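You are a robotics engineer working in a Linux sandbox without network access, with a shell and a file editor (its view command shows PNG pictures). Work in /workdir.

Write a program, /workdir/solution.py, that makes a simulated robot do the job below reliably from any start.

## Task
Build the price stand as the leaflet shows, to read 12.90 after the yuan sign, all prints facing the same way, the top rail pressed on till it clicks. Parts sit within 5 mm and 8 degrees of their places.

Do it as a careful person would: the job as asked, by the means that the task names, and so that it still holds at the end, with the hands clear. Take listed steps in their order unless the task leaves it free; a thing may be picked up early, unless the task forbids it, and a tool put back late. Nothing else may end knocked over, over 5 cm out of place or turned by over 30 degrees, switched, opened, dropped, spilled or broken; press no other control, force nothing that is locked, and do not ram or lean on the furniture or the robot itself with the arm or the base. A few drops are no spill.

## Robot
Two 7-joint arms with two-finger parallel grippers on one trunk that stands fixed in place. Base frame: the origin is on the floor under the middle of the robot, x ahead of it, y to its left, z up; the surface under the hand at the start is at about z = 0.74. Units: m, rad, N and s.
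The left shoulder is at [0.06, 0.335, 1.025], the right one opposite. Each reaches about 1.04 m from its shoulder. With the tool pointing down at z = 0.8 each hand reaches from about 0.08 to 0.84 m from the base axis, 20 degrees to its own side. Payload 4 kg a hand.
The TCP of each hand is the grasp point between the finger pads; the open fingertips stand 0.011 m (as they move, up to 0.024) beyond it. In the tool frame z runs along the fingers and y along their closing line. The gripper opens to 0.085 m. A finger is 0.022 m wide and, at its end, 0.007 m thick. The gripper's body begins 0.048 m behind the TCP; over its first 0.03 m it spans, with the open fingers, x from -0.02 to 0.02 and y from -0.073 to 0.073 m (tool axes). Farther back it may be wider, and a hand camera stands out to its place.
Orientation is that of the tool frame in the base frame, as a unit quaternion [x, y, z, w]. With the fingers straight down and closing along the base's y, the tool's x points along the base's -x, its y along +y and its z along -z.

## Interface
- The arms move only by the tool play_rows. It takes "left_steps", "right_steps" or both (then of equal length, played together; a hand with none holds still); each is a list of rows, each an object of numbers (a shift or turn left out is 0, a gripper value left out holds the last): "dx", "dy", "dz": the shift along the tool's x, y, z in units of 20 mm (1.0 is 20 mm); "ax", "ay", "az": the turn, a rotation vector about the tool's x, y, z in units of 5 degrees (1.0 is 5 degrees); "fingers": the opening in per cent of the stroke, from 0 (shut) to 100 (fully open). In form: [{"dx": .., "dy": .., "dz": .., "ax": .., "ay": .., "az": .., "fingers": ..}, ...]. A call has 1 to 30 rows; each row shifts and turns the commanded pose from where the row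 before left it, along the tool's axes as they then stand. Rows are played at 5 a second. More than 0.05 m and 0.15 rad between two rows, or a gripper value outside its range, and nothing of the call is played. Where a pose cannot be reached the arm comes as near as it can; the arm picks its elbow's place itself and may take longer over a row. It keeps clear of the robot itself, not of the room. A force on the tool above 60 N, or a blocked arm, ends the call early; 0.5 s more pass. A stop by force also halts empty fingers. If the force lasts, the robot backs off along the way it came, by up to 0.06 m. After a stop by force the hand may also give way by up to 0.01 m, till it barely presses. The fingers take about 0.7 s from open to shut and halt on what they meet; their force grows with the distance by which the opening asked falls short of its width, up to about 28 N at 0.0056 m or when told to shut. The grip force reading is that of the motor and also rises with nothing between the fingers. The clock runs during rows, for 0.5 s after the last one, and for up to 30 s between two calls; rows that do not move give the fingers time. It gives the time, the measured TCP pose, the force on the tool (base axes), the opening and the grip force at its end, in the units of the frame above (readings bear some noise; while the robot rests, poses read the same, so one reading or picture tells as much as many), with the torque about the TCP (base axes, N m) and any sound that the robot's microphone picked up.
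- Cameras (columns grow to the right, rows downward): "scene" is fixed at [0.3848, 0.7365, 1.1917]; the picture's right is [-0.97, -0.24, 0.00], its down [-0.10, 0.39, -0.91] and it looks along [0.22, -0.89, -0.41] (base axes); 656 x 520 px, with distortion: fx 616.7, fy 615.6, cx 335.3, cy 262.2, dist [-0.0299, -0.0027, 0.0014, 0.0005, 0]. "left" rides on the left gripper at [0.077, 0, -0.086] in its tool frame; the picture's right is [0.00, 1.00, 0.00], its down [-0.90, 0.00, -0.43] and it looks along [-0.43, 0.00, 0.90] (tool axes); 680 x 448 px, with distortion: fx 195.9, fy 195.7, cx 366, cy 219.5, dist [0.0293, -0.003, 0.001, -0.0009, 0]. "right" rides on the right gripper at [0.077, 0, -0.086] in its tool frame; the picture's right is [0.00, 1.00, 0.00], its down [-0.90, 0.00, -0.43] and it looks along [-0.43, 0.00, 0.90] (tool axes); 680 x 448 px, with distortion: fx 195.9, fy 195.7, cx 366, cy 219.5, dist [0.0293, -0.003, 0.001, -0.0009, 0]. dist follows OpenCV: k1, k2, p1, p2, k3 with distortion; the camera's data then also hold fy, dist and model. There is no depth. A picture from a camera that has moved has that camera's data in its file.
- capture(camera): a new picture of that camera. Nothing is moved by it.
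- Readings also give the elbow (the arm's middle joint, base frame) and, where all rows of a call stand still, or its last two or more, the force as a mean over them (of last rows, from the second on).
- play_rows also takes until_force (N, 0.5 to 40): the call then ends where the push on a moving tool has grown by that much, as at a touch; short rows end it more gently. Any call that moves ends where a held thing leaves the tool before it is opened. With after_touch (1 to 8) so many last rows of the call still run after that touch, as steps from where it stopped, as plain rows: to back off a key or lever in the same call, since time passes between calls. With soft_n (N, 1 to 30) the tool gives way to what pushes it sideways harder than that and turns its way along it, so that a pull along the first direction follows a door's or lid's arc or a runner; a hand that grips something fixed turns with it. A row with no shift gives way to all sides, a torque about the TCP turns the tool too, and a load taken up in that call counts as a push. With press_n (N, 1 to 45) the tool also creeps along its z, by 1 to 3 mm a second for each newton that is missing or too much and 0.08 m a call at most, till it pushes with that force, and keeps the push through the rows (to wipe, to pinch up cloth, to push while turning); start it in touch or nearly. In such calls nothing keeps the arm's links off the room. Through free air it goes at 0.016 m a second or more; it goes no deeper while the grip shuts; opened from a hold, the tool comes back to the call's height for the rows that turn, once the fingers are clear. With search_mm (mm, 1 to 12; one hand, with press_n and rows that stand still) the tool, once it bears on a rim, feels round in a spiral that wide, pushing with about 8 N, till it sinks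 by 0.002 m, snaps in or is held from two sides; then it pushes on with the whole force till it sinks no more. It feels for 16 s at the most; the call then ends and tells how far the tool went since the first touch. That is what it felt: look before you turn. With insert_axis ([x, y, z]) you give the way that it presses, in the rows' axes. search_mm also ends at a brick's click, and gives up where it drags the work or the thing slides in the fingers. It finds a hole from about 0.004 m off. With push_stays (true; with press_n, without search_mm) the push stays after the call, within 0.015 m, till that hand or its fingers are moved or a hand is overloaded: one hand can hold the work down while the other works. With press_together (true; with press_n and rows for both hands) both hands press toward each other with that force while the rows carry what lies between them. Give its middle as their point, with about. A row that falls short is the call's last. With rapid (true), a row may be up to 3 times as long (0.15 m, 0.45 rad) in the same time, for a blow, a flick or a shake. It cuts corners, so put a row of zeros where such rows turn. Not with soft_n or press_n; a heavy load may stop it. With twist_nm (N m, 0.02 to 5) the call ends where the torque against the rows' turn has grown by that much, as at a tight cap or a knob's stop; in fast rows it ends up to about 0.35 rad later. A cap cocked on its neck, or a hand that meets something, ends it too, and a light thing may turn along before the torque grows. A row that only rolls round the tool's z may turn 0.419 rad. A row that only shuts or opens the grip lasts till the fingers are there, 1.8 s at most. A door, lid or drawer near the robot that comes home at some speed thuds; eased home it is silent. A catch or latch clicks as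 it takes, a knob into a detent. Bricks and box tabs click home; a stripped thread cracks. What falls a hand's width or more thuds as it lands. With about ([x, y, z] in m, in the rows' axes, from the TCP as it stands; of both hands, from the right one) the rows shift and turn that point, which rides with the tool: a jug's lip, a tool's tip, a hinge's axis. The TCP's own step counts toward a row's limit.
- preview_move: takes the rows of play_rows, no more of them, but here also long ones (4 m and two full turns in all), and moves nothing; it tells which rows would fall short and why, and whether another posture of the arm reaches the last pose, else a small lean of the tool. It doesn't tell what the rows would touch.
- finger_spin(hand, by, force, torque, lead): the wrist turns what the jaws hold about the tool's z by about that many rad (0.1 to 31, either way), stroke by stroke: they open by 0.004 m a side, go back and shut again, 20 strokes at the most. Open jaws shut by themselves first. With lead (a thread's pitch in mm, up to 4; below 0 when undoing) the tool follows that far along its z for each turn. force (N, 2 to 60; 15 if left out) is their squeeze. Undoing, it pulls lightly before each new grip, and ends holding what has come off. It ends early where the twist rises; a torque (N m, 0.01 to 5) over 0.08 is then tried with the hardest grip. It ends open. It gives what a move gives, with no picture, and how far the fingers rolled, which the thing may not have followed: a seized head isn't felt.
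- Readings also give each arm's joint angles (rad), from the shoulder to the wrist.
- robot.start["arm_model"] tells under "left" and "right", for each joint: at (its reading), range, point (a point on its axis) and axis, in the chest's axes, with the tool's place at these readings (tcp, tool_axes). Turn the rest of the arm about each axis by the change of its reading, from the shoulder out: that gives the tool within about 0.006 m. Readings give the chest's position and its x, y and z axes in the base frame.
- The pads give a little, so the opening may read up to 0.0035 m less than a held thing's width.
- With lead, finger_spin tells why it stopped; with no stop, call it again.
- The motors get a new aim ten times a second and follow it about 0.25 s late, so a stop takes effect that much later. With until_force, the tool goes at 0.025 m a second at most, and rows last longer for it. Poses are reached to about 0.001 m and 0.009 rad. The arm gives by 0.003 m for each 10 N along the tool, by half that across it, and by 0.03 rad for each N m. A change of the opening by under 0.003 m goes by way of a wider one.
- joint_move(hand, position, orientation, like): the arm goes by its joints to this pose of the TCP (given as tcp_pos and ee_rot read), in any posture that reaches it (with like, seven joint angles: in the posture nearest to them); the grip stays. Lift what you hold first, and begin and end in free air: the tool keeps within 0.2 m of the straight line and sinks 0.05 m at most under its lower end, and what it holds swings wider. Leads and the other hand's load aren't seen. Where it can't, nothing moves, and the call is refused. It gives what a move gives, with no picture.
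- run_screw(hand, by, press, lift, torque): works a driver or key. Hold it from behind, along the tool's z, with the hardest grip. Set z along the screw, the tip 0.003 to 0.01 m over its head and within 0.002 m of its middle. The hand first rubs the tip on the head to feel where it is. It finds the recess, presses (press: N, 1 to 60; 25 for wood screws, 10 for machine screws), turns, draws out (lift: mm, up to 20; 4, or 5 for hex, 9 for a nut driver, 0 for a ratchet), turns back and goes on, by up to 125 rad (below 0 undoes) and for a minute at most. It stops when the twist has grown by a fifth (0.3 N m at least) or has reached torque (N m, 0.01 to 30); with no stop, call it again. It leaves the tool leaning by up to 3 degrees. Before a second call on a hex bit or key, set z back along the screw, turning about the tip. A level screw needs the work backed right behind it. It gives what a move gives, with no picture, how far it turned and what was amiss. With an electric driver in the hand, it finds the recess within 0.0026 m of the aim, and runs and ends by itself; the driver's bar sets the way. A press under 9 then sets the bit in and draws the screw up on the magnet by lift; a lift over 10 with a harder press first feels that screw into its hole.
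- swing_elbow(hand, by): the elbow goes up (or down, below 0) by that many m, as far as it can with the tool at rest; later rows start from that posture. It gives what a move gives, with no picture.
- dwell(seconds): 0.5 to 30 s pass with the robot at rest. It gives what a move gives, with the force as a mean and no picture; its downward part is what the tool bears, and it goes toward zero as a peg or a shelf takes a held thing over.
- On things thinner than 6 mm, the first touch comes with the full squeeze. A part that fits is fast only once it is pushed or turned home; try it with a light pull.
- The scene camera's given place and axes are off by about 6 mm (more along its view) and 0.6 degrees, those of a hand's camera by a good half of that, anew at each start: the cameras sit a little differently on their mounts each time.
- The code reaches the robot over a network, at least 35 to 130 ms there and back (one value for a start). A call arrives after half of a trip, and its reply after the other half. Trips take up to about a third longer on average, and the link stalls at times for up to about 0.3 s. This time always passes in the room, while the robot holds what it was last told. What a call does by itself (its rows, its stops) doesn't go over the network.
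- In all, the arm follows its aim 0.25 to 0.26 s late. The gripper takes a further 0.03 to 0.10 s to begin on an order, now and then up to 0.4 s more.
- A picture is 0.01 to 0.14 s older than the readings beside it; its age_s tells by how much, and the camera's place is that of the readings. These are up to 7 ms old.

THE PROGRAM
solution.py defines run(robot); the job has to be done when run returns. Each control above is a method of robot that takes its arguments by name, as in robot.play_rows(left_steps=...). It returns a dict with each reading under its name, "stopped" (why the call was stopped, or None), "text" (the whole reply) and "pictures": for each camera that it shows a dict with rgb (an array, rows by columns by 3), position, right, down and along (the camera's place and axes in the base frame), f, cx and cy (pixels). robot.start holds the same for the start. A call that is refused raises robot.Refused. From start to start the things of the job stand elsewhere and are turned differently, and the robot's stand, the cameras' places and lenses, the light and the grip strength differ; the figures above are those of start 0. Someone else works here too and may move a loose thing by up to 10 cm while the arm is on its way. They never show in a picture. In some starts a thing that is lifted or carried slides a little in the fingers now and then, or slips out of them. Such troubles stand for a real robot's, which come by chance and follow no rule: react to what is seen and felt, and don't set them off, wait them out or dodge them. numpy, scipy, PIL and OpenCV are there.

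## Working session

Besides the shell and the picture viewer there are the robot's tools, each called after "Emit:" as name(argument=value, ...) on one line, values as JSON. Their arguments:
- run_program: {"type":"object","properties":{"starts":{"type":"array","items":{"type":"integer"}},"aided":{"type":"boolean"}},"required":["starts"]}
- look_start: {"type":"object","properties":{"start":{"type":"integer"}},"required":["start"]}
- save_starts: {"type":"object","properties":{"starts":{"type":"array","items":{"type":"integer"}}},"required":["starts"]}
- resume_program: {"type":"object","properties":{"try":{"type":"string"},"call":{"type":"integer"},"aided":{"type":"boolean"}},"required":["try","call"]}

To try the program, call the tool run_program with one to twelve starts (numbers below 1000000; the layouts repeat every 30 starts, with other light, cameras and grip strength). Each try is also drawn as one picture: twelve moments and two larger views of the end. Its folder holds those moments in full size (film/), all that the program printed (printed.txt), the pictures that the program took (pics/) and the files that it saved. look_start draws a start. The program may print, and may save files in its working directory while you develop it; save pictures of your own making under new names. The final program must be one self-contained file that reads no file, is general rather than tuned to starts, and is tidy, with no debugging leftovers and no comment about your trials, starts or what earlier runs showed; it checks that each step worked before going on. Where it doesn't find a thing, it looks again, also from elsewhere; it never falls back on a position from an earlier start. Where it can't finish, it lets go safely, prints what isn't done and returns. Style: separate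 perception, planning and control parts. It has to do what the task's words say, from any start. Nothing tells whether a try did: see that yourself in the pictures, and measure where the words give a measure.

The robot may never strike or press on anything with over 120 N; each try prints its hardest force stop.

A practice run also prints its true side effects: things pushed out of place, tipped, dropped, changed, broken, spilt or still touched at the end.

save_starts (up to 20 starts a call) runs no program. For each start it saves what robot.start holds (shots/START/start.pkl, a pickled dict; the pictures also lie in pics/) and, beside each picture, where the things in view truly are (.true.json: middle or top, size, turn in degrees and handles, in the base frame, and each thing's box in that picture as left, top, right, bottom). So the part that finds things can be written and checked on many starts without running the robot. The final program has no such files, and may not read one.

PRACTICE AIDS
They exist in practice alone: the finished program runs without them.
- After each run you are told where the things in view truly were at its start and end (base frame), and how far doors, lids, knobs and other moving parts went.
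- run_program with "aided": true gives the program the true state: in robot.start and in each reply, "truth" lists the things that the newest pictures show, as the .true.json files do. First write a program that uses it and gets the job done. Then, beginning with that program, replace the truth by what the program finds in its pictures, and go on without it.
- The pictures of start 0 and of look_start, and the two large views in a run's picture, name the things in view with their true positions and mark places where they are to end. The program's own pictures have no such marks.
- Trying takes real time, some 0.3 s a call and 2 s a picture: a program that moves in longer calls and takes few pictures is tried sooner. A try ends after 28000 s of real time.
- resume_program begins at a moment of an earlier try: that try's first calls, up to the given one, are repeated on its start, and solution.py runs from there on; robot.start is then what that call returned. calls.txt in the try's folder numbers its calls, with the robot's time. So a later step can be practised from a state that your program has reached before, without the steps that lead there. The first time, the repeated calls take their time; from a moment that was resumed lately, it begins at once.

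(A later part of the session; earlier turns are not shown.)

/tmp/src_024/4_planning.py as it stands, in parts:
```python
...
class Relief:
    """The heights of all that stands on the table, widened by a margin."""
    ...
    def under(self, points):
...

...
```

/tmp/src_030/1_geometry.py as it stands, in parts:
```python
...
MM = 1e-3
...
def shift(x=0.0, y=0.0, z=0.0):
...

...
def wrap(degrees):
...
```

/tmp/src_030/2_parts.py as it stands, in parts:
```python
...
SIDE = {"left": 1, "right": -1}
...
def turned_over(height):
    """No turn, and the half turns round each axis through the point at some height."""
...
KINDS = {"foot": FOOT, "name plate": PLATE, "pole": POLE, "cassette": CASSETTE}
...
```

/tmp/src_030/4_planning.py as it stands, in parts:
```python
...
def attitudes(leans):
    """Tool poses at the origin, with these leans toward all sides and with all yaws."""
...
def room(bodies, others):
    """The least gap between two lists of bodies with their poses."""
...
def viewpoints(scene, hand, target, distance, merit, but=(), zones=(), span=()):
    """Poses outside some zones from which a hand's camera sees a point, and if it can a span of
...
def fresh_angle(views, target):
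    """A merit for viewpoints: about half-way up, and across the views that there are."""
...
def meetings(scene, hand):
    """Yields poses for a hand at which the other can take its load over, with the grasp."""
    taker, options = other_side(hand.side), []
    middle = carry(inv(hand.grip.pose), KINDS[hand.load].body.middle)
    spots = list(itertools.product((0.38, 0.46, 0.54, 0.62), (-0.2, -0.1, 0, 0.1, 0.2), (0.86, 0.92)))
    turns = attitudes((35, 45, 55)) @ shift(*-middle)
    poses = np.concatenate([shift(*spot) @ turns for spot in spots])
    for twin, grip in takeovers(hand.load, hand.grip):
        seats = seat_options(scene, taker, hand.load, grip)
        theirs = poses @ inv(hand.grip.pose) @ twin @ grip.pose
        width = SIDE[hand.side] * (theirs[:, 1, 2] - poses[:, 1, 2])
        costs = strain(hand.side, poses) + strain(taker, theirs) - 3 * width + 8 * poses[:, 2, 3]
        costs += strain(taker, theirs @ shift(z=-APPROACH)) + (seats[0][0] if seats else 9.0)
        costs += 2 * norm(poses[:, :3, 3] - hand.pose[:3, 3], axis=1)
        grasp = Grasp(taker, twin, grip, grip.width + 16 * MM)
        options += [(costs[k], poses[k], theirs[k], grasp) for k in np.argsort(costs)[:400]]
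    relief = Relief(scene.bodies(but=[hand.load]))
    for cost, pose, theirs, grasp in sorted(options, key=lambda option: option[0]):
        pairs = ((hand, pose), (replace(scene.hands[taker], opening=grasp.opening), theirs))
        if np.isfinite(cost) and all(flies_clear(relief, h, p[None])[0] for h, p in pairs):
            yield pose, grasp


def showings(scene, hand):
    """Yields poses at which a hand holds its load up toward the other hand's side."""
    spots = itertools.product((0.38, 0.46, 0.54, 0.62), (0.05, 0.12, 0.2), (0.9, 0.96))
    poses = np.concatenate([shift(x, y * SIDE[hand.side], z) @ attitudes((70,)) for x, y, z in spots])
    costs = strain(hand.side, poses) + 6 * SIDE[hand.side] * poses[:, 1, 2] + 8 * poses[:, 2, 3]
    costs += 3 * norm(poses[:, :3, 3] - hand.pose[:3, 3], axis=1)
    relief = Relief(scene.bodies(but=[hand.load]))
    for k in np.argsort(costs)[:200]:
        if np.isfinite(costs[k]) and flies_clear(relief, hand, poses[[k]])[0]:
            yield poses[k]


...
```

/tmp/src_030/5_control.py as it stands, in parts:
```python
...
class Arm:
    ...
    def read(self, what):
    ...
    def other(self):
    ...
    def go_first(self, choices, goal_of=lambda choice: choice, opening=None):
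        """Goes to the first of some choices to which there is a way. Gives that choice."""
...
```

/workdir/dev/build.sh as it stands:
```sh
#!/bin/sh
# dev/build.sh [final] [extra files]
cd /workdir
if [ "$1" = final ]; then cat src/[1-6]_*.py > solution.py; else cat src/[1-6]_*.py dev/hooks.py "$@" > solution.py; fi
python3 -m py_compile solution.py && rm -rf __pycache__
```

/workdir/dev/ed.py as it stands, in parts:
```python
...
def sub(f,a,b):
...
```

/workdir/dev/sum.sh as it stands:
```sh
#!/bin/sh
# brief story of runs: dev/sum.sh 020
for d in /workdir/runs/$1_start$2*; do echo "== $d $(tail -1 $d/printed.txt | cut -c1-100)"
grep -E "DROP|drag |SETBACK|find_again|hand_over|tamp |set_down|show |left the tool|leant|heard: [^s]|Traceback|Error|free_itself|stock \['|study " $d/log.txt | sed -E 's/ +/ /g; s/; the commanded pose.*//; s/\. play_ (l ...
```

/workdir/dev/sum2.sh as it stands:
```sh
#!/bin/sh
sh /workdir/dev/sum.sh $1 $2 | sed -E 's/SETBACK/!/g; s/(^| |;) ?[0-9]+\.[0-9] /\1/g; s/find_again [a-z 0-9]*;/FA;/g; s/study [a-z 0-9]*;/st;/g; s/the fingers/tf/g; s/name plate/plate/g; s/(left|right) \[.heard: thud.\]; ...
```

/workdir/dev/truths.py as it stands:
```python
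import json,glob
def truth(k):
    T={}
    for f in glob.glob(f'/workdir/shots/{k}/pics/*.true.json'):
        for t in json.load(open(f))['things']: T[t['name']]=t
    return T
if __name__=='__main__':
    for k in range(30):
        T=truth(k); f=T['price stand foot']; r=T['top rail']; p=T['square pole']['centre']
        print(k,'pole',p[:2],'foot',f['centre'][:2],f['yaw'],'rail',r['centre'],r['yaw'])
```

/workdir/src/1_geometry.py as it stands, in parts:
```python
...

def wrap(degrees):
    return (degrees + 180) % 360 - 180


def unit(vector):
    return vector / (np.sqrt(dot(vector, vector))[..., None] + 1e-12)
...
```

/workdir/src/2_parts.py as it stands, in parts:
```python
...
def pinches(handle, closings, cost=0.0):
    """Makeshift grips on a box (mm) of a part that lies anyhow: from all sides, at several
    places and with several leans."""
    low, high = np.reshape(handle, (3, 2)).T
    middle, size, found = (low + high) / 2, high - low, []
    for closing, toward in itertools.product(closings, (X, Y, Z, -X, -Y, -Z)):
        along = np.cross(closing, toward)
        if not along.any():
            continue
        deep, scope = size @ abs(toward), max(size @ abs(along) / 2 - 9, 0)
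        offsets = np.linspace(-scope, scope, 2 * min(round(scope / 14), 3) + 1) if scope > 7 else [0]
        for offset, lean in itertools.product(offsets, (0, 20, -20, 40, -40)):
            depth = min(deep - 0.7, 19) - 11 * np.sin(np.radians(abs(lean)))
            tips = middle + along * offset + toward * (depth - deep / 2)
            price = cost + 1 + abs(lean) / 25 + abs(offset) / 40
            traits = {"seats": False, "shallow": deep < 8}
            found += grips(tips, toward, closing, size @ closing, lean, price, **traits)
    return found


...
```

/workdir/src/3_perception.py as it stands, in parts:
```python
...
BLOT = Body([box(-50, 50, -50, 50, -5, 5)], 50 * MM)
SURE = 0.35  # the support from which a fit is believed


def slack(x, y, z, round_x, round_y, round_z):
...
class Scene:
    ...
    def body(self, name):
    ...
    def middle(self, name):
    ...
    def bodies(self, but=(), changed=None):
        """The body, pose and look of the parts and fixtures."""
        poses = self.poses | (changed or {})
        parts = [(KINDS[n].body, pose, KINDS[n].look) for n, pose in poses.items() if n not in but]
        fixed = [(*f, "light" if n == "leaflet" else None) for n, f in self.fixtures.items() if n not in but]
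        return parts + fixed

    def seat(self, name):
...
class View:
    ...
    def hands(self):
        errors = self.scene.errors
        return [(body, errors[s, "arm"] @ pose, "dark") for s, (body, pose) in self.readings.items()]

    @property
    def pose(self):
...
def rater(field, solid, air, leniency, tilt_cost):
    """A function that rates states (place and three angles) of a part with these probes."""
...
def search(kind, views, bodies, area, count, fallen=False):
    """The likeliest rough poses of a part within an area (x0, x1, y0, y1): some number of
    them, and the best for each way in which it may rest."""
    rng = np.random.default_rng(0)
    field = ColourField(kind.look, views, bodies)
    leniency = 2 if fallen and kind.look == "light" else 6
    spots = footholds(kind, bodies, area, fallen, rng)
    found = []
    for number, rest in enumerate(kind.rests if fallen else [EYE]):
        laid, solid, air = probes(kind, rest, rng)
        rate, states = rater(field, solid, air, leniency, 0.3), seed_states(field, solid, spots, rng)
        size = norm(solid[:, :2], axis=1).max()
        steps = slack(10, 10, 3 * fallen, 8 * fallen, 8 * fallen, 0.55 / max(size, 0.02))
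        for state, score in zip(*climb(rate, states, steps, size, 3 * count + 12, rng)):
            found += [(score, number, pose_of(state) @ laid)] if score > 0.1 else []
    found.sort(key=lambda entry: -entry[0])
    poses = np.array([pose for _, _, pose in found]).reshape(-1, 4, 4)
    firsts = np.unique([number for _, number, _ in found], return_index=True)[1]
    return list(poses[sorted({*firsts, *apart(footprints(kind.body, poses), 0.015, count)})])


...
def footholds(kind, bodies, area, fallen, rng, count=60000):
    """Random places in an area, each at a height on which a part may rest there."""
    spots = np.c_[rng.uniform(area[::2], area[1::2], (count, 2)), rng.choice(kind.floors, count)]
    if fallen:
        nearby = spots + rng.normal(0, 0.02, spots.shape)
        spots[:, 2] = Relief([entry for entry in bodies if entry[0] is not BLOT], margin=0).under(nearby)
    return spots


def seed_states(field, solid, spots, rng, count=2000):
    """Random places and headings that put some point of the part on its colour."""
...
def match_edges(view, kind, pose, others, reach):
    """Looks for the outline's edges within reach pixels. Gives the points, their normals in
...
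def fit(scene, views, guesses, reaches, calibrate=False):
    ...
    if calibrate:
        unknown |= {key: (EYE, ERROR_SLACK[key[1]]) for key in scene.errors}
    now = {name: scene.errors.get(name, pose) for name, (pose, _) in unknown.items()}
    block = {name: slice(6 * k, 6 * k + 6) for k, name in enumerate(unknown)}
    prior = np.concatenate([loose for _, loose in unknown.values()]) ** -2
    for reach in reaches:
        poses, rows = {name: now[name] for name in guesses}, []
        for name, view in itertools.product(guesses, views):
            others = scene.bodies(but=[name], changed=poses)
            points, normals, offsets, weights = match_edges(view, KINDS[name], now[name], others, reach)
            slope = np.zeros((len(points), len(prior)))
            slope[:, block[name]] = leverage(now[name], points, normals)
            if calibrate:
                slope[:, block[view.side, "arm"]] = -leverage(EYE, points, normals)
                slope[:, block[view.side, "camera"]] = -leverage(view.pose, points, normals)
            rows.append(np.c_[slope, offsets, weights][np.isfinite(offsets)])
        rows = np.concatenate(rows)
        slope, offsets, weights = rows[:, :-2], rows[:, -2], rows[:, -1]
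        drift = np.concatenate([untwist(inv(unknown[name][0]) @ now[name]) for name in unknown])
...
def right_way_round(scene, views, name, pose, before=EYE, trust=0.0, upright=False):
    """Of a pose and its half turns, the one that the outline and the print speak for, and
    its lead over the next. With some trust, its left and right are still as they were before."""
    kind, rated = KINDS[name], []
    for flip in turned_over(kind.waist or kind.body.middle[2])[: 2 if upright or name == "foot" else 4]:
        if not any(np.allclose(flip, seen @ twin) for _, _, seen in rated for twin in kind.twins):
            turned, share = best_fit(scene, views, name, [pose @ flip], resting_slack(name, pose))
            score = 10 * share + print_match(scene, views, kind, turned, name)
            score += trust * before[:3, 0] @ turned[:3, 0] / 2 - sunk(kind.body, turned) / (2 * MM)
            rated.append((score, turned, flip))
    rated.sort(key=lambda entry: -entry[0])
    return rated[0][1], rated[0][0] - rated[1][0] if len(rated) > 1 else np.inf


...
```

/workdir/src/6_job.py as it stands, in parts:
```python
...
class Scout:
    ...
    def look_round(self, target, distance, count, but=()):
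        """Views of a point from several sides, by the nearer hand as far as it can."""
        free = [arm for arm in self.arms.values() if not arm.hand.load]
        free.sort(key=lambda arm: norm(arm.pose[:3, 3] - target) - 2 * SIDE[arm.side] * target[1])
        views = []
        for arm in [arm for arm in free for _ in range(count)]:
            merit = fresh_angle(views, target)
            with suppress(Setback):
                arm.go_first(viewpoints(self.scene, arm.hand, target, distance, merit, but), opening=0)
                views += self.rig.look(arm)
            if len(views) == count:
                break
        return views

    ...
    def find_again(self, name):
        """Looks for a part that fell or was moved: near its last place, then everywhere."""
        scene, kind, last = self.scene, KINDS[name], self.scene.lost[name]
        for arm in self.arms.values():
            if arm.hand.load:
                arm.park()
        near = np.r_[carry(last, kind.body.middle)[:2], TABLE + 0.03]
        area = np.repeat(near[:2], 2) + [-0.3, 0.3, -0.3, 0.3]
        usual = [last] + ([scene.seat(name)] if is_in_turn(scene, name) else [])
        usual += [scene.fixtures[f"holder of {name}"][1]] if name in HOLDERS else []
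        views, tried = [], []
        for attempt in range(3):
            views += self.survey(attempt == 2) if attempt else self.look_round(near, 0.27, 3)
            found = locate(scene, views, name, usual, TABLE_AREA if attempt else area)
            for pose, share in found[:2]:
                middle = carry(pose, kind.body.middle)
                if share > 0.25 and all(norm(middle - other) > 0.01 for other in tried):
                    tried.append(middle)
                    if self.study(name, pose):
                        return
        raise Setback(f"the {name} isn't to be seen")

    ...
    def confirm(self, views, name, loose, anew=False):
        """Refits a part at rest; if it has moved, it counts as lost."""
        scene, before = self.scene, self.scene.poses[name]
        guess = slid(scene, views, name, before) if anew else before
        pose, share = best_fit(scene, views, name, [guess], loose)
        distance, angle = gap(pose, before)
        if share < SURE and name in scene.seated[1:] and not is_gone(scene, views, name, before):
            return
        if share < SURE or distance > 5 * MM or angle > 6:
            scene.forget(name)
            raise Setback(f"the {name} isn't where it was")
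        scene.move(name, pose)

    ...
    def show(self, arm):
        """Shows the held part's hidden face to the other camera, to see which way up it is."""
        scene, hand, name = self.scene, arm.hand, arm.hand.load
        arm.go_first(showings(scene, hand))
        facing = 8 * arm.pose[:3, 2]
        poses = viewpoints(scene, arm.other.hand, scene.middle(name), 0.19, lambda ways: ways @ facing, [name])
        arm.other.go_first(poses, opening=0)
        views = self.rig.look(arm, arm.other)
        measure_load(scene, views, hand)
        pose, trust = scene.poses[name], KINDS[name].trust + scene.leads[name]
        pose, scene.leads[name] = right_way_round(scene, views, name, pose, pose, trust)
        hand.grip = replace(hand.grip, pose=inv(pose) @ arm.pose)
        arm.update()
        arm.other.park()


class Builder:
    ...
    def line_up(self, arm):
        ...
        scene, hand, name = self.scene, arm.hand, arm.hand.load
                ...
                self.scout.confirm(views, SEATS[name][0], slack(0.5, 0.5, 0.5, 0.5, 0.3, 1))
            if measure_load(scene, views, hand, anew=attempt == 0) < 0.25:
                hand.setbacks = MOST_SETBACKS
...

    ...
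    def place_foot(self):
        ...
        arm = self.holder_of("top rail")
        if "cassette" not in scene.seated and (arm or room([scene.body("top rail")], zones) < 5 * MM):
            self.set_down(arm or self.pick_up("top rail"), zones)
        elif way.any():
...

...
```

```bash
cd /workdir && cp -r src /tmp/src_031 && python3 - <<'E'
exec(open('/workdir/dev/ed.py').read())
sub(G,'''def wrap(degrees):
    return (degrees + 180) % 360 - 180


''','')
sub(P,'''        offsets = np.linspace(-scope, scope, 2 * min(round(scope / 14), 3) + 1) if scope > 7 else [0]
''','''        count = 2 * min(round(scope / 14), 3) + 1
        offsets = np.linspace(-scope, scope, count) if scope > 7 else [0]
''')
sub(V,'''SURE = 0.35  # the support from which a fit is believed
''','''SURE = 0.35  # the support from which a fit is believed
FAINT = 0.25  # the support from which it is worth going on with
''')
sub(V,'''        fixed = [(*f, "light" if n == "leaflet" else None) for n, f in self.fixtures.items() if n not in but]
        return parts + fixed
''','''        fixtures = {name: fixture for name, fixture in self.fixtures.items() if name not in but}
        return parts + [(*f, "light" if name == "leaflet" else None) for name, f in fixtures.items()]
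''')
sub(V,'''        return parts + [(*f, "light" if name == "leaflet" else None) for name, f in fixtures.items()]
''','''        return parts + [(*f, "light" if n == "leaflet" else None) for n, f in fixtures.items()]
''')
sub(V,'''        errors = self.scene.errors
        return [(body, errors[s, "arm"] @ pose, "dark") for s, (body, pose) in self.readings.items()]
''','''        errors, readings = self.scene.errors, self.readings.items()
        return [(body, errors[side, "arm"] @ pose, "dark") for side, (body, pose) in readings]
''')
sub(V,'''        rate, states = rater(field, solid, air, leniency, 0.3), seed_states(field, solid, spots, rng)
''','''        rate = rater(field, solid, air, leniency, 0.3)
        states = seed_states(field, solid, spots, rng)
''')
sub(V,'''        nearby = spots + rng.normal(0, 0.02, spots.shape)
        spots[:, 2] = Relief([entry for entry in bodies if entry[0] is not BLOT], margin=0).under(nearby)
''','''        relief = Relief([entry for entry in bodies if entry[0] is not BLOT], margin=0)
        spots[:, 2] = relief.under(spots + rng.normal(0, 0.02, spots.shape))
''')
sub(V,'''            others = scene.bodies(but=[name], changed=poses)
            points, normals, offsets, weights = match_edges(view, KINDS[name], now[name], others, reach)
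''','''            kind, others = KINDS[name], scene.bodies(but=[name], changed=poses)
            points, normals, offsets, weights = match_edges(view, kind, now[name], others, reach)
''')
sub(V,'''    kind, rated = KINDS[name], []
    for flip in turned_over(kind.waist or kind.body.middle[2])[: 2 if upright or name == "foot" else 4]:
''','''    kind, rated = KINDS[name], []
    flips = turned_over(kind.waist or kind.body.middle[2])
    for flip in flips[:2] if upright or name == "foot" else flips:
''')
sub(L,'''    spots = list(itertools.product((0.38, 0.46, 0.54, 0.62), (-0.2, -0.1, 0, 0.1, 0.2), (0.86, 0.92)))
''','''    spots = itertools.product((0.38, 0.46, 0.54, 0.62), (-0.2, -0.1, 0, 0.1, 0.2), (0.86, 0.92))
''')
sub(L,'''    poses = np.concatenate([shift(x, y * SIDE[hand.side], z) @ attitudes((70,)) for x, y, z in spots])
''','''    turns = attitudes((70,))
    poses = np.concatenate([shift(x, y * SIDE[hand.side], z) @ turns for x, y, z in spots])
''')
sub(J,'''            merit = fresh_angle(views, target)
            with suppress(Setback):
                arm.go_first(viewpoints(self.scene, arm.hand, target, distance, merit, but), opening=0)
''','''            merit = fresh_angle(views, target)
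            with suppress(Setback):
                poses = viewpoints(self.scene, arm.hand, target, distance, merit, but)
                arm.go_first(poses, opening=0)
''')
sub(J,'''        facing = 8 * arm.pose[:3, 2]
        poses = viewpoints(scene, arm.other.hand, scene.middle(name), 0.19, lambda ways: ways @ facing, [name])
''','''        middle, facing = scene.middle(name), 8 * arm.pose[:3, 2]
        poses = viewpoints(scene, arm.other.hand, middle, 0.19, lambda ways: ways @ facing, [name])
''')
sub(J,'''        if "cassette" not in scene.seated and (arm or room([scene.body("top rail")], zones) < 5 * MM):
''','''        early = "cassette" not in scene.seated
        if early and (arm or room([scene.body("top rail")], zones) < 5 * MM):
''')
sub(J,'if share > 0.25 and all(','if share > FAINT and all(')
sub(J,'anew=attempt == 0) < 0.25:','anew=attempt == 0) < FAINT:')
sub(J,'''        if share < SURE or distance > 5 * MM or angle > 6:
''','''        least = FAINT if KINDS[name].look == "light" else SURE
        if share < least or distance > 5 * MM or angle > 6:
''')
E
sed -n 442,470p src/4_planning.py; sed -i 's/wrap(heading(sc.poses\[n\]\[:3, 0\]) - t\[.yaw.\])/(heading(sc.poses[n][:3, 0]) - t["yaw"] + 180) % 360 - 180/' dev/hooks.py; grep -n "wrap(" dev/*.py | grep -v _wrap | head; awk 'length>100{print FILENAME":"FNR": "length}' src/*.py
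```

```text
                    break


def meetings(scene, hand):
    """Yields poses for a hand at which the other can take its load over, with the grasp."""
    taker, options = other_side(hand.side), []
    middle = carry(inv(hand.grip.pose), KINDS[hand.load].body.middle)
    spots = itertools.product((0.38, 0.46, 0.54, 0.62), (-0.2, -0.1, 0, 0.1, 0.2), (0.86, 0.92))
    turns = attitudes((35, 45, 55)) @ shift(*-middle)
    poses = np.concatenate([shift(*spot) @ turns for spot in spots])
    for twin, grip in takeovers(hand.load, hand.grip):
        seats = seat_options(scene, taker, hand.load, grip)
        theirs = poses @ inv(hand.grip.pose) @ twin @ grip.pose
        width = SIDE[hand.side] * (theirs[:, 1, 2] - poses[:, 1, 2])
        costs = strain(hand.side, poses) + strain(taker, theirs) - 3 * width + 8 * poses[:, 2, 3]
        costs += strain(taker, theirs @ shift(z=-APPROACH)) + (seats[0][0] if seats else 9.0)
        costs += 2 * norm(poses[:, :3, 3] - hand.pose[:3, 3], axis=1)
        grasp = Grasp(taker, twin, grip, grip.width + 16 * MM)
        options += [(costs[k], poses[k], theirs[k], grasp) for k in np.argsort(costs)[:400]]
    relief = Relief(scene.bodies(but=[hand.load]))
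    for cost, pose, theirs, grasp in sorted(options, key=lambda option: option[0]):
        pairs = ((hand, pose), (replace(scene.hands[taker], opening=grasp.opening), theirs))
        if np.isfinite(cost) and all(flies_clear(relief, h, p[None])[0] for h, p in pairs):
            yield pose, grasp


def showings(scene, hand):
    """Yields poses at which a hand holds its load up toward the other hand's side."""
    spots = itertools.product((0.38, 0.46, 0.54, 0.62), (0.05, 0.12, 0.2), (0.9, 0.96))
dev/c0.py:13:    return np.r_[pose[:3, 3], swing, mid + wrap(heading(-flat[:, 0]) - mid)]
dev/e4.py:12:        t = TT[name]; return (carry(inv(a.pose), t['centre']) * 1000).round(1), t['tilt'], round(wrap(t['yaw'] - heading(-a.pose[:3, 0]))), a.read('gripper_width')
dev/e6.py:8:        t = TT[name]; return (carry(inv(a.pose), t['centre']) * 1000).round(1), t['centre'][2], t['tilt'], round(wrap(t['yaw'] - heading(-a.pose[:3, 0]))), a.read('gripper_width'), a.read('finger_force'), a.read('wrist_force'), a.read('wrist_torque')
dev/e7.py:12:        t = TT[name]; return (carry(inv(a.pose), t['centre']) * 1000).round(1), t['tilt'], round(wrap(t['yaw'] - heading(-a.pose[:3, 0]))), a.read('gripper_width')
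dev/p_geom.py:47:def wrap(degrees):
dev/t41.py:25:        print(d[-3:],name,m[7],'yawerr',tr and round(wrap(heading(pose[:3,0])-tr[-1]['yaw'])),res)
```

```bash
cd /workdir && sh dev/build.sh && OMP_NUM_THREADS=1 timeout 500 python3 dev/dry.py 0 2>&1 | tail -15; cp -r src /tmp/src_031b
```

```text
0 True clock 310 cpu 15 elbow-wall 0.29 foot:r28/15 cassette:l3/0 top rail:l20/0
```

Emit:
run_program(starts=[449,450,451,452,453,454,455,456,457,458], aided=false)

```text
start 449: the program ran to its end; ended at 544 s after 357 calls; force stops 0; side effects: none; picture: runs/031_start449/film.png
truly, at the start (base frame, m): price stand foot middle [0.692, 0.011, 0.766], turned -33.0 degrees; square pole middle [0.555, 0.17, 0.788], turned -90.0 degrees; figure cassette middle [0.74, 0.26, 0.796], turned -90.0 degrees; yuan sign tile middle [0.55, -0.26, 0.777], turned -90.0 degrees; figure one tile middle [0.7, -0.14, 0.777], turned -90.0 degrees; figure two tile middle [0.625, -0.2, 0.777], turned -90.0 degrees; figure nine tile middle [0.55, -0.14, 0.777], turned -90.0 degrees; figure nought tile middle [0.625, -0.14, 0.777], turned -90.0 degrees; sale star middle [0.701, -0.245, 0.784], turned -90.0 degrees; name plate middle [0.555, 0.29, 0.764], turned -90.0 degrees; top rail middle [0.397, 0.108, 0.752], turned -120.0 degrees; figure five tile middle [0.55, -0.2, 0.777], turned -90.0 degrees; figure seven tile middle [0.625, -0.26, 0.777], turned -90.0 degrees
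truly, at the end (base frame, m): price stand foot middle [0.443, 0.016, 0.766], turned -33.0 degrees; square pole middle [0.45, 0.026, 0.8], turned -123.0 degrees; figure cassette middle [0.45, 0.026, 0.864], turned -33.0 degrees; yuan sign tile middle [0.383, 0.07, 0.882], turned -33.0 degrees; figure one tile middle [0.417, 0.048, 0.882], turned -33.0 degrees; figure two tile middle [0.449, 0.026, 0.882], turned -33.0 degrees; figure nine tile middle [0.483, 0.005, 0.882], turned -33.0 degrees; figure nought tile middle [0.517, -0.018, 0.882], turned -33.0 degrees; sale star middle [0.45, 0.027, 0.956], turned -33.0 degrees; name plate middle [0.42, -0.02, 0.776], turned -33.0 degrees; top rail middle [0.45, 0.026, 0.918], turned -33.0 degrees; figure five tile middle [0.55, -0.2, 0.777], turned -90.0 degrees; figure seven tile middle [0.625, -0.26, 0.777], turned -90.0 degrees; cup price ticket middle [0.645, 0.46, 0.767], turned -180.0 degrees; shelf divider middle [0.665, 0.505, 0.791], turned 0.0 degrees
The price stand is built.

start 450: the program ran to its end; ended at 1471 s after 824 calls; force stops 0; side effects: none; picture: runs/031_start450/film.png
truly, at the start (base frame, m): price stand foot middle [0.728, -0.066, 0.766], turned -85.0 degrees; square pole middle [0.555, 0.07, 0.788], turned -90.0 degrees; figure cassette middle [0.74, 0.16, 0.796], turned -90.0 degrees; yuan sign tile middle [0.55, -0.36, 0.777], turned -90.0 degrees; figure one tile middle [0.7, -0.24, 0.777], turned -90.0 degrees; figure two tile middle [0.625, -0.3, 0.777], turned -90.0 degrees; figure nine tile middle [0.55, -0.24, 0.777], turned -90.0 degrees; figure nought tile middle [0.625, -0.24, 0.777], turned -90.0 degrees; sale star middle [0.701, -0.345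, 0.784], turned -90.0 degrees; name plate middle [0.555, 0.19, 0.764], turned -90.0 degrees; top rail middle [0.66, 0.201, 0.758], turned 69.0 degrees; figure five tile middle [0.55, -0.3, 0.777], turned -90.0 degrees; figure seven tile middle [0.625, -0.36, 0.777], turned -90.0 degrees; cup price ticket middle [0.645, 0.36, 0.767], turned -180.0 degrees; shelf divider middle [0.665, 0.405, 0.791], turned 0.0 degrees; shelf divider middle [0.665, 0.45, 0.791], turned 0.0 degrees
truly, at the end (base frame, m): price stand foot middle [0.442, -0.084, 0.766], turned -85.0 degrees; square pole middle [0.454, -0.083, 0.8], turned -85.0 degrees; figure cassette middle [0.294, -0.288, 0.751], turned -92.0 degrees; yuan sign tile middle [0.277, -0.207, 0.748], turned -92.0 degrees; figure one tile middle [0.274, -0.247, 0.748], turned -91.0 degrees; figure two tile middle [0.264, -0.287, 0.747], turned -89.0 degrees; figure nine tile middle [0.247, -0.327, 0.745], turned -92.0 degrees; figure nought tile middle [0.449, -0.275, 0.771], turned -90.0 degrees; sale star middle [0.701, -0.345, 0.784], turned -90.0 degrees; name plate middle [0.399, -0.087, 0.776], turned -85.0 degrees; top rail middle [0.66, 0.201, 0.758], turned 69.0 degrees; figure five tile middle [0.55, -0.3, 0.777], turned -90.0 degrees; green paper cup middle [0.555, 0.527, 0.765], turned -105.0 degrees; figure seven tile middle [0.625, -0.36, 0.777], turned -90.0 degrees; cup price ticket middle [0.645, 0.36, 0.767], turned -180.0 degrees; shelf divider middle [0.665, 0.405, 0.791], turned 0.0 degrees
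Stopped (tile 0: the cassette isn't to be seen). Not done: tile 0, top rail, star.

start 451: the program ran to its end; ended at 479 s after 316 calls; force stops 0; side effects: none; picture: runs/031_start451/film.png
truly, at the start (base frame, m): price stand foot middle [0.625, 0.008, 0.766], turned -11.0 degrees; square pole middle [0.555, 0.17, 0.788], turned -90.0 degrees; figure cassette middle [0.74, 0.26, 0.796], turned -90.0 degrees; yuan sign tile middle [0.55, -0.26, 0.777], turned -90.0 degrees; figure one tile middle [0.7, -0.14, 0.777], turned -90.0 degrees; figure two tile middle [0.625, -0.2, 0.777], turned -90.0 degrees; figure nine tile middle [0.55, -0.14, 0.777], turned -90.0 degrees; figure nought tile middle [0.625, -0.14, 0.777], turned -90.0 degrees; sale star middle [0.701, -0.245, 0.784], turned -90.0 degrees; name plate middle [0.555, 0.29, 0.764], turned -90.0 degrees; top rail middle [0.633, 0.303, 0.758], turned -73.0 degrees; figure five tile middle [0.55, -0.2, 0.777], turned -90.0 degrees; figure seven tile middle [0.625, -0.26, 0.777], turned -90.0 degrees; cup price ticket middle [0.645, 0.46, 0.767], turned -180.0 degrees; shelf divider middle [0.665, 0.505, 0.791], turned 0.0 degrees
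truly, at the end (base frame, m): price stand foot middle [0.451, 0.011, 0.766], turned -10.0 degrees; square pole middle [0.453, 0.022, 0.8], turned -100.0 degrees; figure cassette middle [0.453, 0.023, 0.864], turned -11.0 degrees; figure two tile middle [0.452, 0.022, 0.882], turned -11.0 degrees; figure nine tile middle [0.492, 0.015, 0.882], turned -11.0 degrees; figure nought tile middle [0.532, 0.008, 0.882], turned -10.0 degrees; sale star middle [0.452, 0.022, 0.956], turned -11.0 degrees; name plate middle [0.444, -0.031, 0.776], turned -10.0 degrees; top rail middle [0.453, 0.023, 0.918], turned 169.0 degrees; figure five tile middle [0.55, -0.2, 0.777], turned -90.0 degrees; figure seven tile middle [0.625, -0.26, 0.777], turned -90.0 degrees; cup price ticket middle [0.645, 0.46, 0.767], turned -180.0 degrees; shelf divider middle [0.665, 0.505, 0.791], turned 0.0 degrees; shelf divider middle [0.665, 0.55, 0.791], turned 0.0 degrees
The price stand is built.

start 452: the program ran to its end; ended at 647 s after 411 calls; force stops 0; side effects: none; picture: runs/031_start452/film.png
truly, at the start (base frame, m): price stand foot middle [0.494, -0.031, 0.766], turned 86.0 degrees; square pole middle [0.605, 0.17, 0.788], turned -90.0 degrees; figure cassette middle [0.79, 0.26, 0.796], turned -90.0 degrees; yuan sign tile middle [0.6, -0.26, 0.777], turned -90.0 degrees; figure one tile middle [0.75, -0.14, 0.777], turned -90.0 degrees; figure two tile middle [0.675, -0.2, 0.777], turned -90.0 degrees; figure nine tile middle [0.6, -0.14, 0.777], turned -90.0 degrees; figure nought tile middle [0.675, -0.14, 0.777], turned -90.0 degrees; sale star middle [0.751, -0.245, 0.784], turned -90.0 degrees; name plate middle [0.605, 0.29, 0.764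], turned -90.0 degrees; top rail middle [0.581, 0.099, 0.752], turned -175.0 degrees; figure five tile middle [0.6, -0.2, 0.777], turned -90.0 degrees; figure seven tile middle [0.675, -0.26, 0.777], turned -90.0 degrees; cup price ticket middle [0.695, 0.46, 0.767], turned -180.0 degrees; shelf divider middle [0.715, 0.505, 0.791], turned 0.0 degrees; price stand leaflet middle [0.893, -0.088, 0.873], turned -88.0 degrees
truly, at the end (base frame, m): price stand foot middle [0.483, 0.01, 0.766], turned 86.0 degrees; square pole middle [0.471, 0.011, 0.8], turned -94.0 degrees; figure cassette middle [0.471, 0.011, 0.864], turned 86.0 degrees; yuan sign tile middle [0.466, -0.068, 0.882], turned 86.0 degrees; figure one tile middle [0.468, -0.028, 0.882], turned 86.0 degrees; figure two tile middle [0.471, 0.011, 0.882], turned 86.0 degrees; figure nine tile middle [0.475, 0.051, 0.882], turned 86.0 degrees; figure nought tile middle [0.478, 0.091, 0.882], turned 86.0 degrees; sale star middle [0.469, 0.011, 0.956], turned 86.0 degrees; name plate middle [0.526, 0.007, 0.776], turned 86.0 degrees; top rail middle [0.471, 0.011, 0.918], turned 86.0 degrees; figure five tile middle [0.6, -0.2, 0.777], turned -90.0 degrees; figure seven tile middle [0.675, -0.26, 0.777], turned -90.0 degrees; cup price ticket middle [0.695, 0.46, 0.767], turned -180.0 degrees; green paper cup middle [0.605, 0.627, 0.765], turned -105.0 degrees; shelf divider middle [0.715, 0.505, 0.791], turned 0.0 degrees
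The price stand is built.

start 453: the program ran to its end; ended at 582 s after 394 calls; force stops 0; side effects: none; picture: runs/031_start453/film.png
truly, at the start (base frame, m): price stand foot middle [0.68, -0.033, 0.766], turned -108.0 degrees; square pole middle [0.555, 0.12, 0.788], turned -90.0 degrees; figure cassette middle [0.74, 0.21, 0.796], turned -90.0 degrees; yuan sign tile middle [0.55, -0.31, 0.777], turned -90.0 degrees; figure one tile middle [0.7, -0.19, 0.777], turned -90.0 degrees; figure two tile middle [0.625, -0.25, 0.777], turned -90.0 degrees; figure nine tile middle [0.55, -0.19, 0.777], turned -90.0 degrees; figure nought tile middle [0.625, -0.19, 0.777], turned -90.0 degrees; sale star middle [0.701, -0.295, 0.784], turned -90.0 degrees; name plate middle [0.555, 0.24, 0.764], turned -90.0 degrees; top rail middle [0.443, -0.051, 0.752], turned 90.0 degrees; figure five tile middle [0.55, -0.25, 0.777], turned -90.0 degrees; figure seven tile middle [0.625, -0.31, 0.777], turned -90.0 degrees
truly, at the end (base frame, m): price stand foot middle [0.445, -0.025, 0.766], turned -109.0 degrees; square pole middle [0.456, -0.029, 0.8], turned -109.0 degrees; figure cassette middle [0.456, -0.029, 0.864], turned -109.0 degrees; yuan sign tile middle [0.482, 0.046, 0.882], turned -109.0 degrees; figure one tile middle [0.468, 0.009, 0.882], turned -109.0 degrees; figure two tile middle [0.456, -0.029, 0.882], turned -109.0 degrees; figure nine tile middle [0.443, -0.067, 0.882], turned -109.0 degrees; figure nought tile middle [0.43, -0.105, 0.882], turned -109.0 degrees; sale star middle [0.457, -0.03, 0.956], turned -109.0 degrees; name plate middle [0.404, -0.011, 0.776], turned -109.0 degrees; top rail middle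 [0.456, -0.029, 0.918], turned -109.0 degrees; figure five tile middle [0.55, -0.25, 0.777], turned -90.0 degrees; figure seven tile middle [0.625, -0.31, 0.777], turned -90.0 degrees
The price stand is built.

start 454: the program ran to its end; ended at 559 s after 377 calls; force stops 0; side effects: none; picture: runs/031_start454/film.png
truly, at the start (base frame, m): price stand foot middle [0.623, 0.017, 0.766], turned -86.0 degrees; square pole middle [0.555, 0.17, 0.788], turned -90.0 degrees; figure cassette middle [0.74, 0.26, 0.796], turned -90.0 degrees; yuan sign tile middle [0.55, -0.26, 0.777], turned -90.0 degrees; figure one tile middle [0.7, -0.14, 0.777], turned -90.0 degrees; figure two tile middle [0.625, -0.2, 0.777], turned -90.0 degrees; figure nine tile middle [0.55, -0.14, 0.777], turned -90.0 degrees; figure nought tile middle [0.625, -0.14, 0.777], turned -90.0 degrees; sale star middle [0.701, -0.245, 0.784], turned -90.0 degrees; name plate middle [0.555, 0.29, 0.764], turned -90.0 degrees; top rail middle [0.446, 0.035, 0.752], turned -104.0 degrees; figure five tile middle [0.55, -0.2, 0.777], turned -90.0 degrees; figure seven tile middle [0.625, -0.26, 0.777], turned -90.0 degrees
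truly, at the end (base frame, m): price stand foot middle [0.441, 0.021, 0.766], turned -86.0 degrees; square pole middle [0.453, 0.022, 0.8], turned -86.0 degrees; figure cassette middle [0.453, 0.022, 0.864], turned -86.0 degrees; yuan sign tile middle [0.448, 0.102, 0.882], turned -86.0 degrees; figure one tile middle [0.45, 0.061, 0.882], turned -86.0 degrees; figure two tile middle [0.454, 0.022, 0.882], turned -85.0 degrees; figure nine tile middle [0.456, -0.018, 0.882], turned -85.0 degrees; figure nought tile middle [0.459, -0.059, 0.882], turned -85.0 degrees; sale star middle [0.455, 0.022, 0.956], turned -86.0 degrees; name plate middle [0.399, 0.017, 0.776], turned -86.0 degrees; top rail middle [0.453, 0.022, 0.918], turned -86.0 degrees; figure five tile middle [0.55, -0.2, 0.777], turned -90.0 degrees; figure seven tile middle [0.625, -0.26, 0.777], turned -90.0 degrees; cup price ticket middle [0.645, 0.46, 0.767], turned -180.0 degrees; shelf divider middle [0.665, 0.505, 0.791], turned 0.0 degrees; shelf divider middle [0.665, 0.55, 0.791], turned 0.0 degrees
The price stand is built.

start 455: the program ran to its end; ended at 507 s after 328 calls; force stops 0; side effects: none; picture: runs/031_start455/film.png
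truly, at the start (base frame, m): price stand foot middle [0.576, -0.038, 0.766], turned 97.0 degrees; square pole middle [0.555, 0.12, 0.788], turned -90.0 degrees; figure cassette middle [0.74, 0.21, 0.796], turned -90.0 degrees; yuan sign tile middle [0.55, -0.31, 0.777], turned -90.0 degrees; figure one tile middle [0.7, -0.19, 0.777], turned -90.0 degrees; figure two tile middle [0.625, -0.25, 0.777], turned -90.0 degrees; figure nine tile middle [0.55, -0.19, 0.777], turned -90.0 degrees; figure nought tile middle [0.625, -0.19, 0.777], turned -90.0 degrees; sale star middle [0.701, -0.295, 0.784], turned -90.0 degrees; name plate middle [0.555, 0.24, 0.764], turned -90.0 degrees; top rail middle [0.637, 0.209, 0.758], turned -94.0 degrees; figure five tile middle [0.55, -0.25, 0.777], turned -90.0 degrees; figure seven tile middle [0.625, -0.31, 0.777], turned -90.0 degrees
truly, at the end (base frame, m): price stand foot middle [0.464, -0.032, 0.766], turned 97.0 degrees; square pole middle [0.452, -0.033, 0.8], turned -83.0 degrees; figure cassette middle [0.452, -0.033, 0.864], turned 97.0 degrees; yuan sign tile middle [0.462, -0.112, 0.882], turned 96.0 degrees; figure one tile middle [0.457, -0.072, 0.882], turned 97.0 degrees; figure two tile middle [0.452, -0.033, 0.882], turned 97.0 degrees; figure nine tile middle [0.448, 0.007, 0.882], turned 97.0 degrees; figure nought tile middle [0.443, 0.047, 0.882], turned 97.0 degrees; sale star middle [0.453, -0.033, 0.956], turned 97.0 degrees; name plate middle [0.506, -0.026, 0.776], turned 97.0 degrees; top rail middle [0.452, -0.033, 0.918], turned -83.0 degrees; figure five tile middle [0.55, -0.25, 0.777], turned -90.0 degrees; figure seven tile middle [0.625, -0.31, 0.777], turned -90.0 degrees; cup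 price ticket middle [0.645, 0.41, 0.767], turned -180.0 degrees; shelf divider middle [0.665, 0.455, 0.791], turned 0.0 degrees
The price stand is built.

start 456: the program ran to its end; ended at 485 s after 331 calls; force stops 0; side effects: none; picture: runs/031_start456/film.png
truly, at the start (base frame, m): price stand foot middle [0.499, -0.036, 0.766], turned 75.0 degrees; square pole middle [0.605, 0.12, 0.788], turned -90.0 degrees; figure cassette middle [0.79, 0.21, 0.796], turned -90.0 degrees; yuan sign tile middle [0.6, -0.31, 0.777], turned -90.0 degrees; figure one tile middle [0.75, -0.19, 0.777], turned -90.0 degrees; figure two tile middle [0.675, -0.25, 0.777], turned -90.0 degrees; figure nine tile middle [0.6, -0.19, 0.777], turned -90.0 degrees; figure nought tile middle [0.675, -0.19, 0.777], turned -90.0 degrees; sale star middle [0.751, -0.295, 0.784], turned -90.0 degrees; name plate middle [0.605, 0.24, 0.764], turned -90.0 degrees; top rail middle [0.507, 0.303, 0.752], turned -83.0 degrees; figure five tile middle [0.6, -0.25, 0.777], turned -90.0 degrees; figure seven tile middle [0.675, -0.31, 0.777], turned -90.0 degrees; cup price ticket middle [0.695, 0.41, 0.767], turned -180.0 degrees; shelf divider middle [0.715, 0.455, 0.791], turned 0.0 degrees
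truly, at the end (base frame, m): price stand foot middle [0.499, -0.036, 0.766], turned 75.0 degrees; square pole middle [0.488, -0.033, 0.8], turned -105.0 degrees; figure cassette middle [0.488, -0.033, 0.864], turned 75.0 degrees; yuan sign tile middle [0.467, -0.111, 0.882], turned 75.0 degrees; figure one tile middle [0.478, -0.072, 0.882], turned 75.0 degrees; figure two tile middle [0.488, -0.033, 0.882], turned 75.0 degrees; figure nine tile middle [0.498, 0.005, 0.882], turned 75.0 degrees; figure nought tile middle [0.509, 0.044, 0.882], turned 75.0 degrees; sale star middle [0.486, -0.033, 0.956], turned 75.0 degrees; name plate middle [0.541, -0.048, 0.776], turned 75.0 degrees; top rail middle [0.488, -0.033, 0.918], turned -105.0 degrees; figure five tile middle [0.6, -0.25, 0.777], turned -90.0 degrees; figure seven tile middle [0.675, -0.31, 0.777], turned -90.0 degrees; green paper cup middle [0.605, 0.577, 0.765], turned -105.0 degrees; cup price ticket middle [0.695, 0.41, 0.767], turned -180.0 degrees; shelf divider middle [0.715, 0.455, 0.791], turned 0.0 degrees
The price stand is built.

start 457: the program ran to its end; ended at 514 s after 344 calls; force stops 0; side effects: none; picture: runs/031_start457/film.png
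truly, at the start (base frame, m): price stand foot middle [0.621, -0.014, 0.766], turned 155.0 degrees; square pole middle [0.605, 0.17, 0.788], turned -90.0 degrees; figure cassette middle [0.79, 0.26, 0.796], turned -90.0 degrees; yuan sign tile middle [0.6, -0.26, 0.777], turned -90.0 degrees; figure one tile middle [0.75, -0.14, 0.777], turned -90.0 degrees; figure two tile middle [0.675, -0.2, 0.777], turned -90.0 degrees; figure nine tile middle [0.6, -0.14, 0.777], turned -90.0 degrees; figure nought tile middle [0.675, -0.14, 0.777], turned -90.0 degrees; sale star middle [0.751, -0.245, 0.784], turned -90.0 degrees; name plate middle [0.605, 0.29, 0.764], turned -90.0 degrees; top rail middle [0.664, 0.29, 0.758], turned -86.0 degrees; figure five tile middle [0.6, -0.2, 0.777], turned -90.0 degrees; figure seven tile middle [0.675, -0.26, 0.777], turned -90.0 degrees; cup price ticket middle [0.695, 0.46, 0.767], turned -180.0 degrees; shelf divider middle [0.715, 0.505, 0.791], turned 0.0 degrees; shelf divider middle [0.715, 0.55, 0.791], turned 0.0 degrees
truly, at the end (base frame, m): price stand foot middle [0.49, 0.028, 0.766], turned 153.0 degrees; square pole middle [0.484, 0.018, 0.8], turned -118.0 degrees; figure cassette middle [0.484, 0.018, 0.864], turned 152.0 degrees; yuan sign tile middle [0.555, -0.02, 0.882], turned 152.0 degrees; figure one tile middle [0.52, -0.001, 0.882], turned 152.0 degrees; figure two tile middle [0.485, 0.017, 0.882], turned 152.0 degrees; figure nine tile middle [0.45, 0.037, 0.882], turned 152.0 degrees; figure nought tile middle [0.414, 0.056, 0.882], turned 152.0 degrees; sale star middle [0.484, 0.017, 0.956], turned 151.0 degrees; name plate middle [0.509, 0.067, 0.776], turned 153.0 degrees; top rail middle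 [0.484, 0.018, 0.918], turned 152.0 degrees; figure five tile middle [0.6, -0.2, 0.777], turned -90.0 degrees; figure seven tile middle [0.675, -0.26, 0.777], turned -90.0 degrees; cup price ticket middle [0.695, 0.46, 0.767], turned -180.0 degrees; green paper cup middle [0.605, 0.627, 0.765], turned -105.0 degrees; shelf divider middle [0.715, 0.505, 0.791], turned 0.0 degrees
The price stand is built.

start 458: the program ran to its end; ended at 1075 s after 596 calls; force stops 0; side effects: sign burst on the floor; picture: runs/031_start458/film.png
truly, at the start (base frame, m): price stand foot middle [0.525, 0.021, 0.766], turned -74.0 degrees; square pole middle [0.605, 0.17, 0.788], turned -90.0 degrees; figure cassette middle [0.79, 0.26, 0.796], turned -90.0 degrees; yuan sign tile middle [0.6, -0.26, 0.777], turned -90.0 degrees; figure one tile middle [0.75, -0.14, 0.777], turned -90.0 degrees; figure two tile middle [0.675, -0.2, 0.777], turned -90.0 degrees; figure nine tile middle [0.6, -0.14, 0.777], turned -90.0 degrees; figure nought tile middle [0.675, -0.14, 0.777], turned -90.0 degrees; sale star middle [0.751, -0.245, 0.784], turned -90.0 degrees; name plate middle [0.605, 0.29, 0.764], turned -90.0 degrees; top rail middle [0.503, 0.34, 0.752], turned 82.0 degrees; figure five tile middle [0.6, -0.2, 0.777], turned -90.0 degrees; figure seven tile middle [0.675, -0.26, 0.777], turned -90.0 degrees; cup price ticket middle [0.695, 0.46, 0.767], turned -180.0 degrees
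truly, at the end (base frame, m): price stand foot middle [0.466, 0.017, 0.766], turned -73.0 degrees; square pole middle [0.477, 0.021, 0.8], turned -73.0 degrees; figure cassette middle [0.477, 0.021, 0.864], turned -73.0 degrees; name plate middle [0.425, 0.004, 0.776], turned -73.0 degrees; top rail middle [0.477, 0.021, 0.918], turned 107.0 degrees; figure five tile middle [0.6, -0.2, 0.777], turned -90.0 degrees; figure seven tile middle [0.675, -0.26, 0.777], turned -90.0 degrees; cup price ticket middle [0.695, 0.46, 0.767], turned -180.0 degrees; green paper cup middle [0.605, 0.627, 0.765], turned -105.0 degrees; shelf divider middle [0.715, 0.505, 0.791], turned 0.0 degrees; shelf divider middle [0.715, 0.55, 0.791], turned 0.0 degrees
Stopped (star: the star isn't to be seen). Not done: star.
```

```bash
cd /workdir && sh dev/sum2.sh 031 "" 900 2>&1 | cut -c1-700 | head -40
```

```text
== 031_start449 The price stand is built.
set_down left ;st;
== 031_start450 Stopped (tile 0: the cassette isn't to be seen). Not done: tile 0, top rail, star.
st;! the pole didn't go in;FA;right  the held thing left the tool;st;right  the held thing left the tool;FA;right  the held thing left the tool;st;! the tile 0 isn't to be seen in its seat;FA;st;! the tile 0 isn't to be seen;FA;st;! the tile 0 isn't to be seen;FA;st;! the tile 0 isn't to be seen;FA;st;! the tile 0 isn't to be seen;FA;st;! the tile 0 isn't to be seen;! tile 0: the tile 0 isn't to be seen;FA;st;! the cassette isn't where it was;FA;! the cassette isn't to be seen;FA;! the cassette isn't to be seen;FA;st;st;st;! the cassette isn't to be seen;. dwell right {} [ -369.3 1000.4] 0.0047 [0.9, 0.7, -0.9] ['heard: thud'];FA;! the cassette isn't to be seen;FA;! the cassette isn't to be 
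== 031_start451 The price stand is built.
st;
== 031_start452 The price stand is built.
set_down left ;st;! the tile yuan isn't to be seen in its seat;FA;st;
== 031_start453 The price stand is built.
stock ['foot'];set_down left ;st;
== 031_start454 The price stand is built.
set_down left ;st;
== 031_start455 The price stand is built.
st;
== 031_start456 The price stand is built.

== 031_start457 The price stand is built.
st;
== 031_start458 Stopped (star: the star isn't to be seen). Not done: star.
stock ['foot'];st;! the star doesn't sit in tf as it did;set_down right ;right ['heard: thud', 'stopped in row 4 (right hand): the held thing left the tool;!fell;. dwell right {} [439.1 -41.2 999. ] [0.3, -0.6, 0.7] ['heard: thud, thud, thud'];FA;! the star isn't to be seen;FA;st;! the star isn't to be seen;FA;st;! the star isn't to be seen;FA;st;! the star isn't to be seen;FA;st;! the star isn't to be seen;! star: the star isn't to be seen;
```

```bash
cd /workdir && grep -n "do_step\|SETBACK" runs/031_start450/log.txt | head -40; grep -n "do_step\|SETBACK" runs/031_start458/log.txt | head -40
```

```text
33:  52.3  do_step  foot
49: 114.2  do_step  name plate
71: 147.0  do_step  pole
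98: 203.3      SETBACK the pole didn't go in
119: 247.0  do_step  cassette
139: 276.4  do_step  tile yuan
164: 315.5  do_step  tile 1
184: 345.3  do_step  tile 2
209: 379.6  do_step  tile 9
247: 457.2  do_step  tile 0
288: 542.2      SETBACK the tile 0 isn't to be seen in its seat
322: 645.2      SETBACK the tile 0 isn't to be seen
355: 744.8      SETBACK the tile 0 isn't to be seen
389: 844.2      SETBACK the tile 0 isn't to be seen
422: 943.9      SETBACK the tile 0 isn't to be seen
455:1049.3      SETBACK the tile 0 isn't to be seen
456:1057.2    SETBACK tile 0: the tile 0 isn't to be seen
466:1081.0  do_step  tile 0
479:1104.5      SETBACK the cassette isn't where it was
498:1170.2      SETBACK the cassette isn't to be seen
516:1230.6      SETBACK the cassette isn't to be seen
563:1327.4      SETBACK the cassette isn't to be seen
581:1386.4      SETBACK the cassette isn't to be seen
598:1445.7      SETBACK the cassette isn't to be seen
599:1455.4    SETBACK tile 0: the cassette isn't to be seen
64:  98.8  do_step  foot
79: 158.4  do_step  name plate
99: 196.6  do_step  pole
121: 225.7  do_step  cassette
141: 258.6  do_step  tile yuan
163: 303.1  do_step  tile 1
187: 339.9  do_step  tile 2
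211: 369.5  do_step  tile 9
240: 405.3  do_step  tile 0
260: 439.1  do_step  top rail
286: 480.2  do_step  star
300: 502.3      SETBACK the star doesn't sit in the fingers as it did
305: 522.5      SETBACK the star left the fingers
333: 612.2      SETBACK the star isn't to be seen
369: 725.8      SETBACK the star isn't to be seen
404: 835.7      SETBACK the star isn't to be seen
439: 952.4      SETBACK the star isn't to be seen
473:1060.9      SETBACK the star isn't to be seen
474:1073.6    SETBACK star: the star isn't to be seen
```

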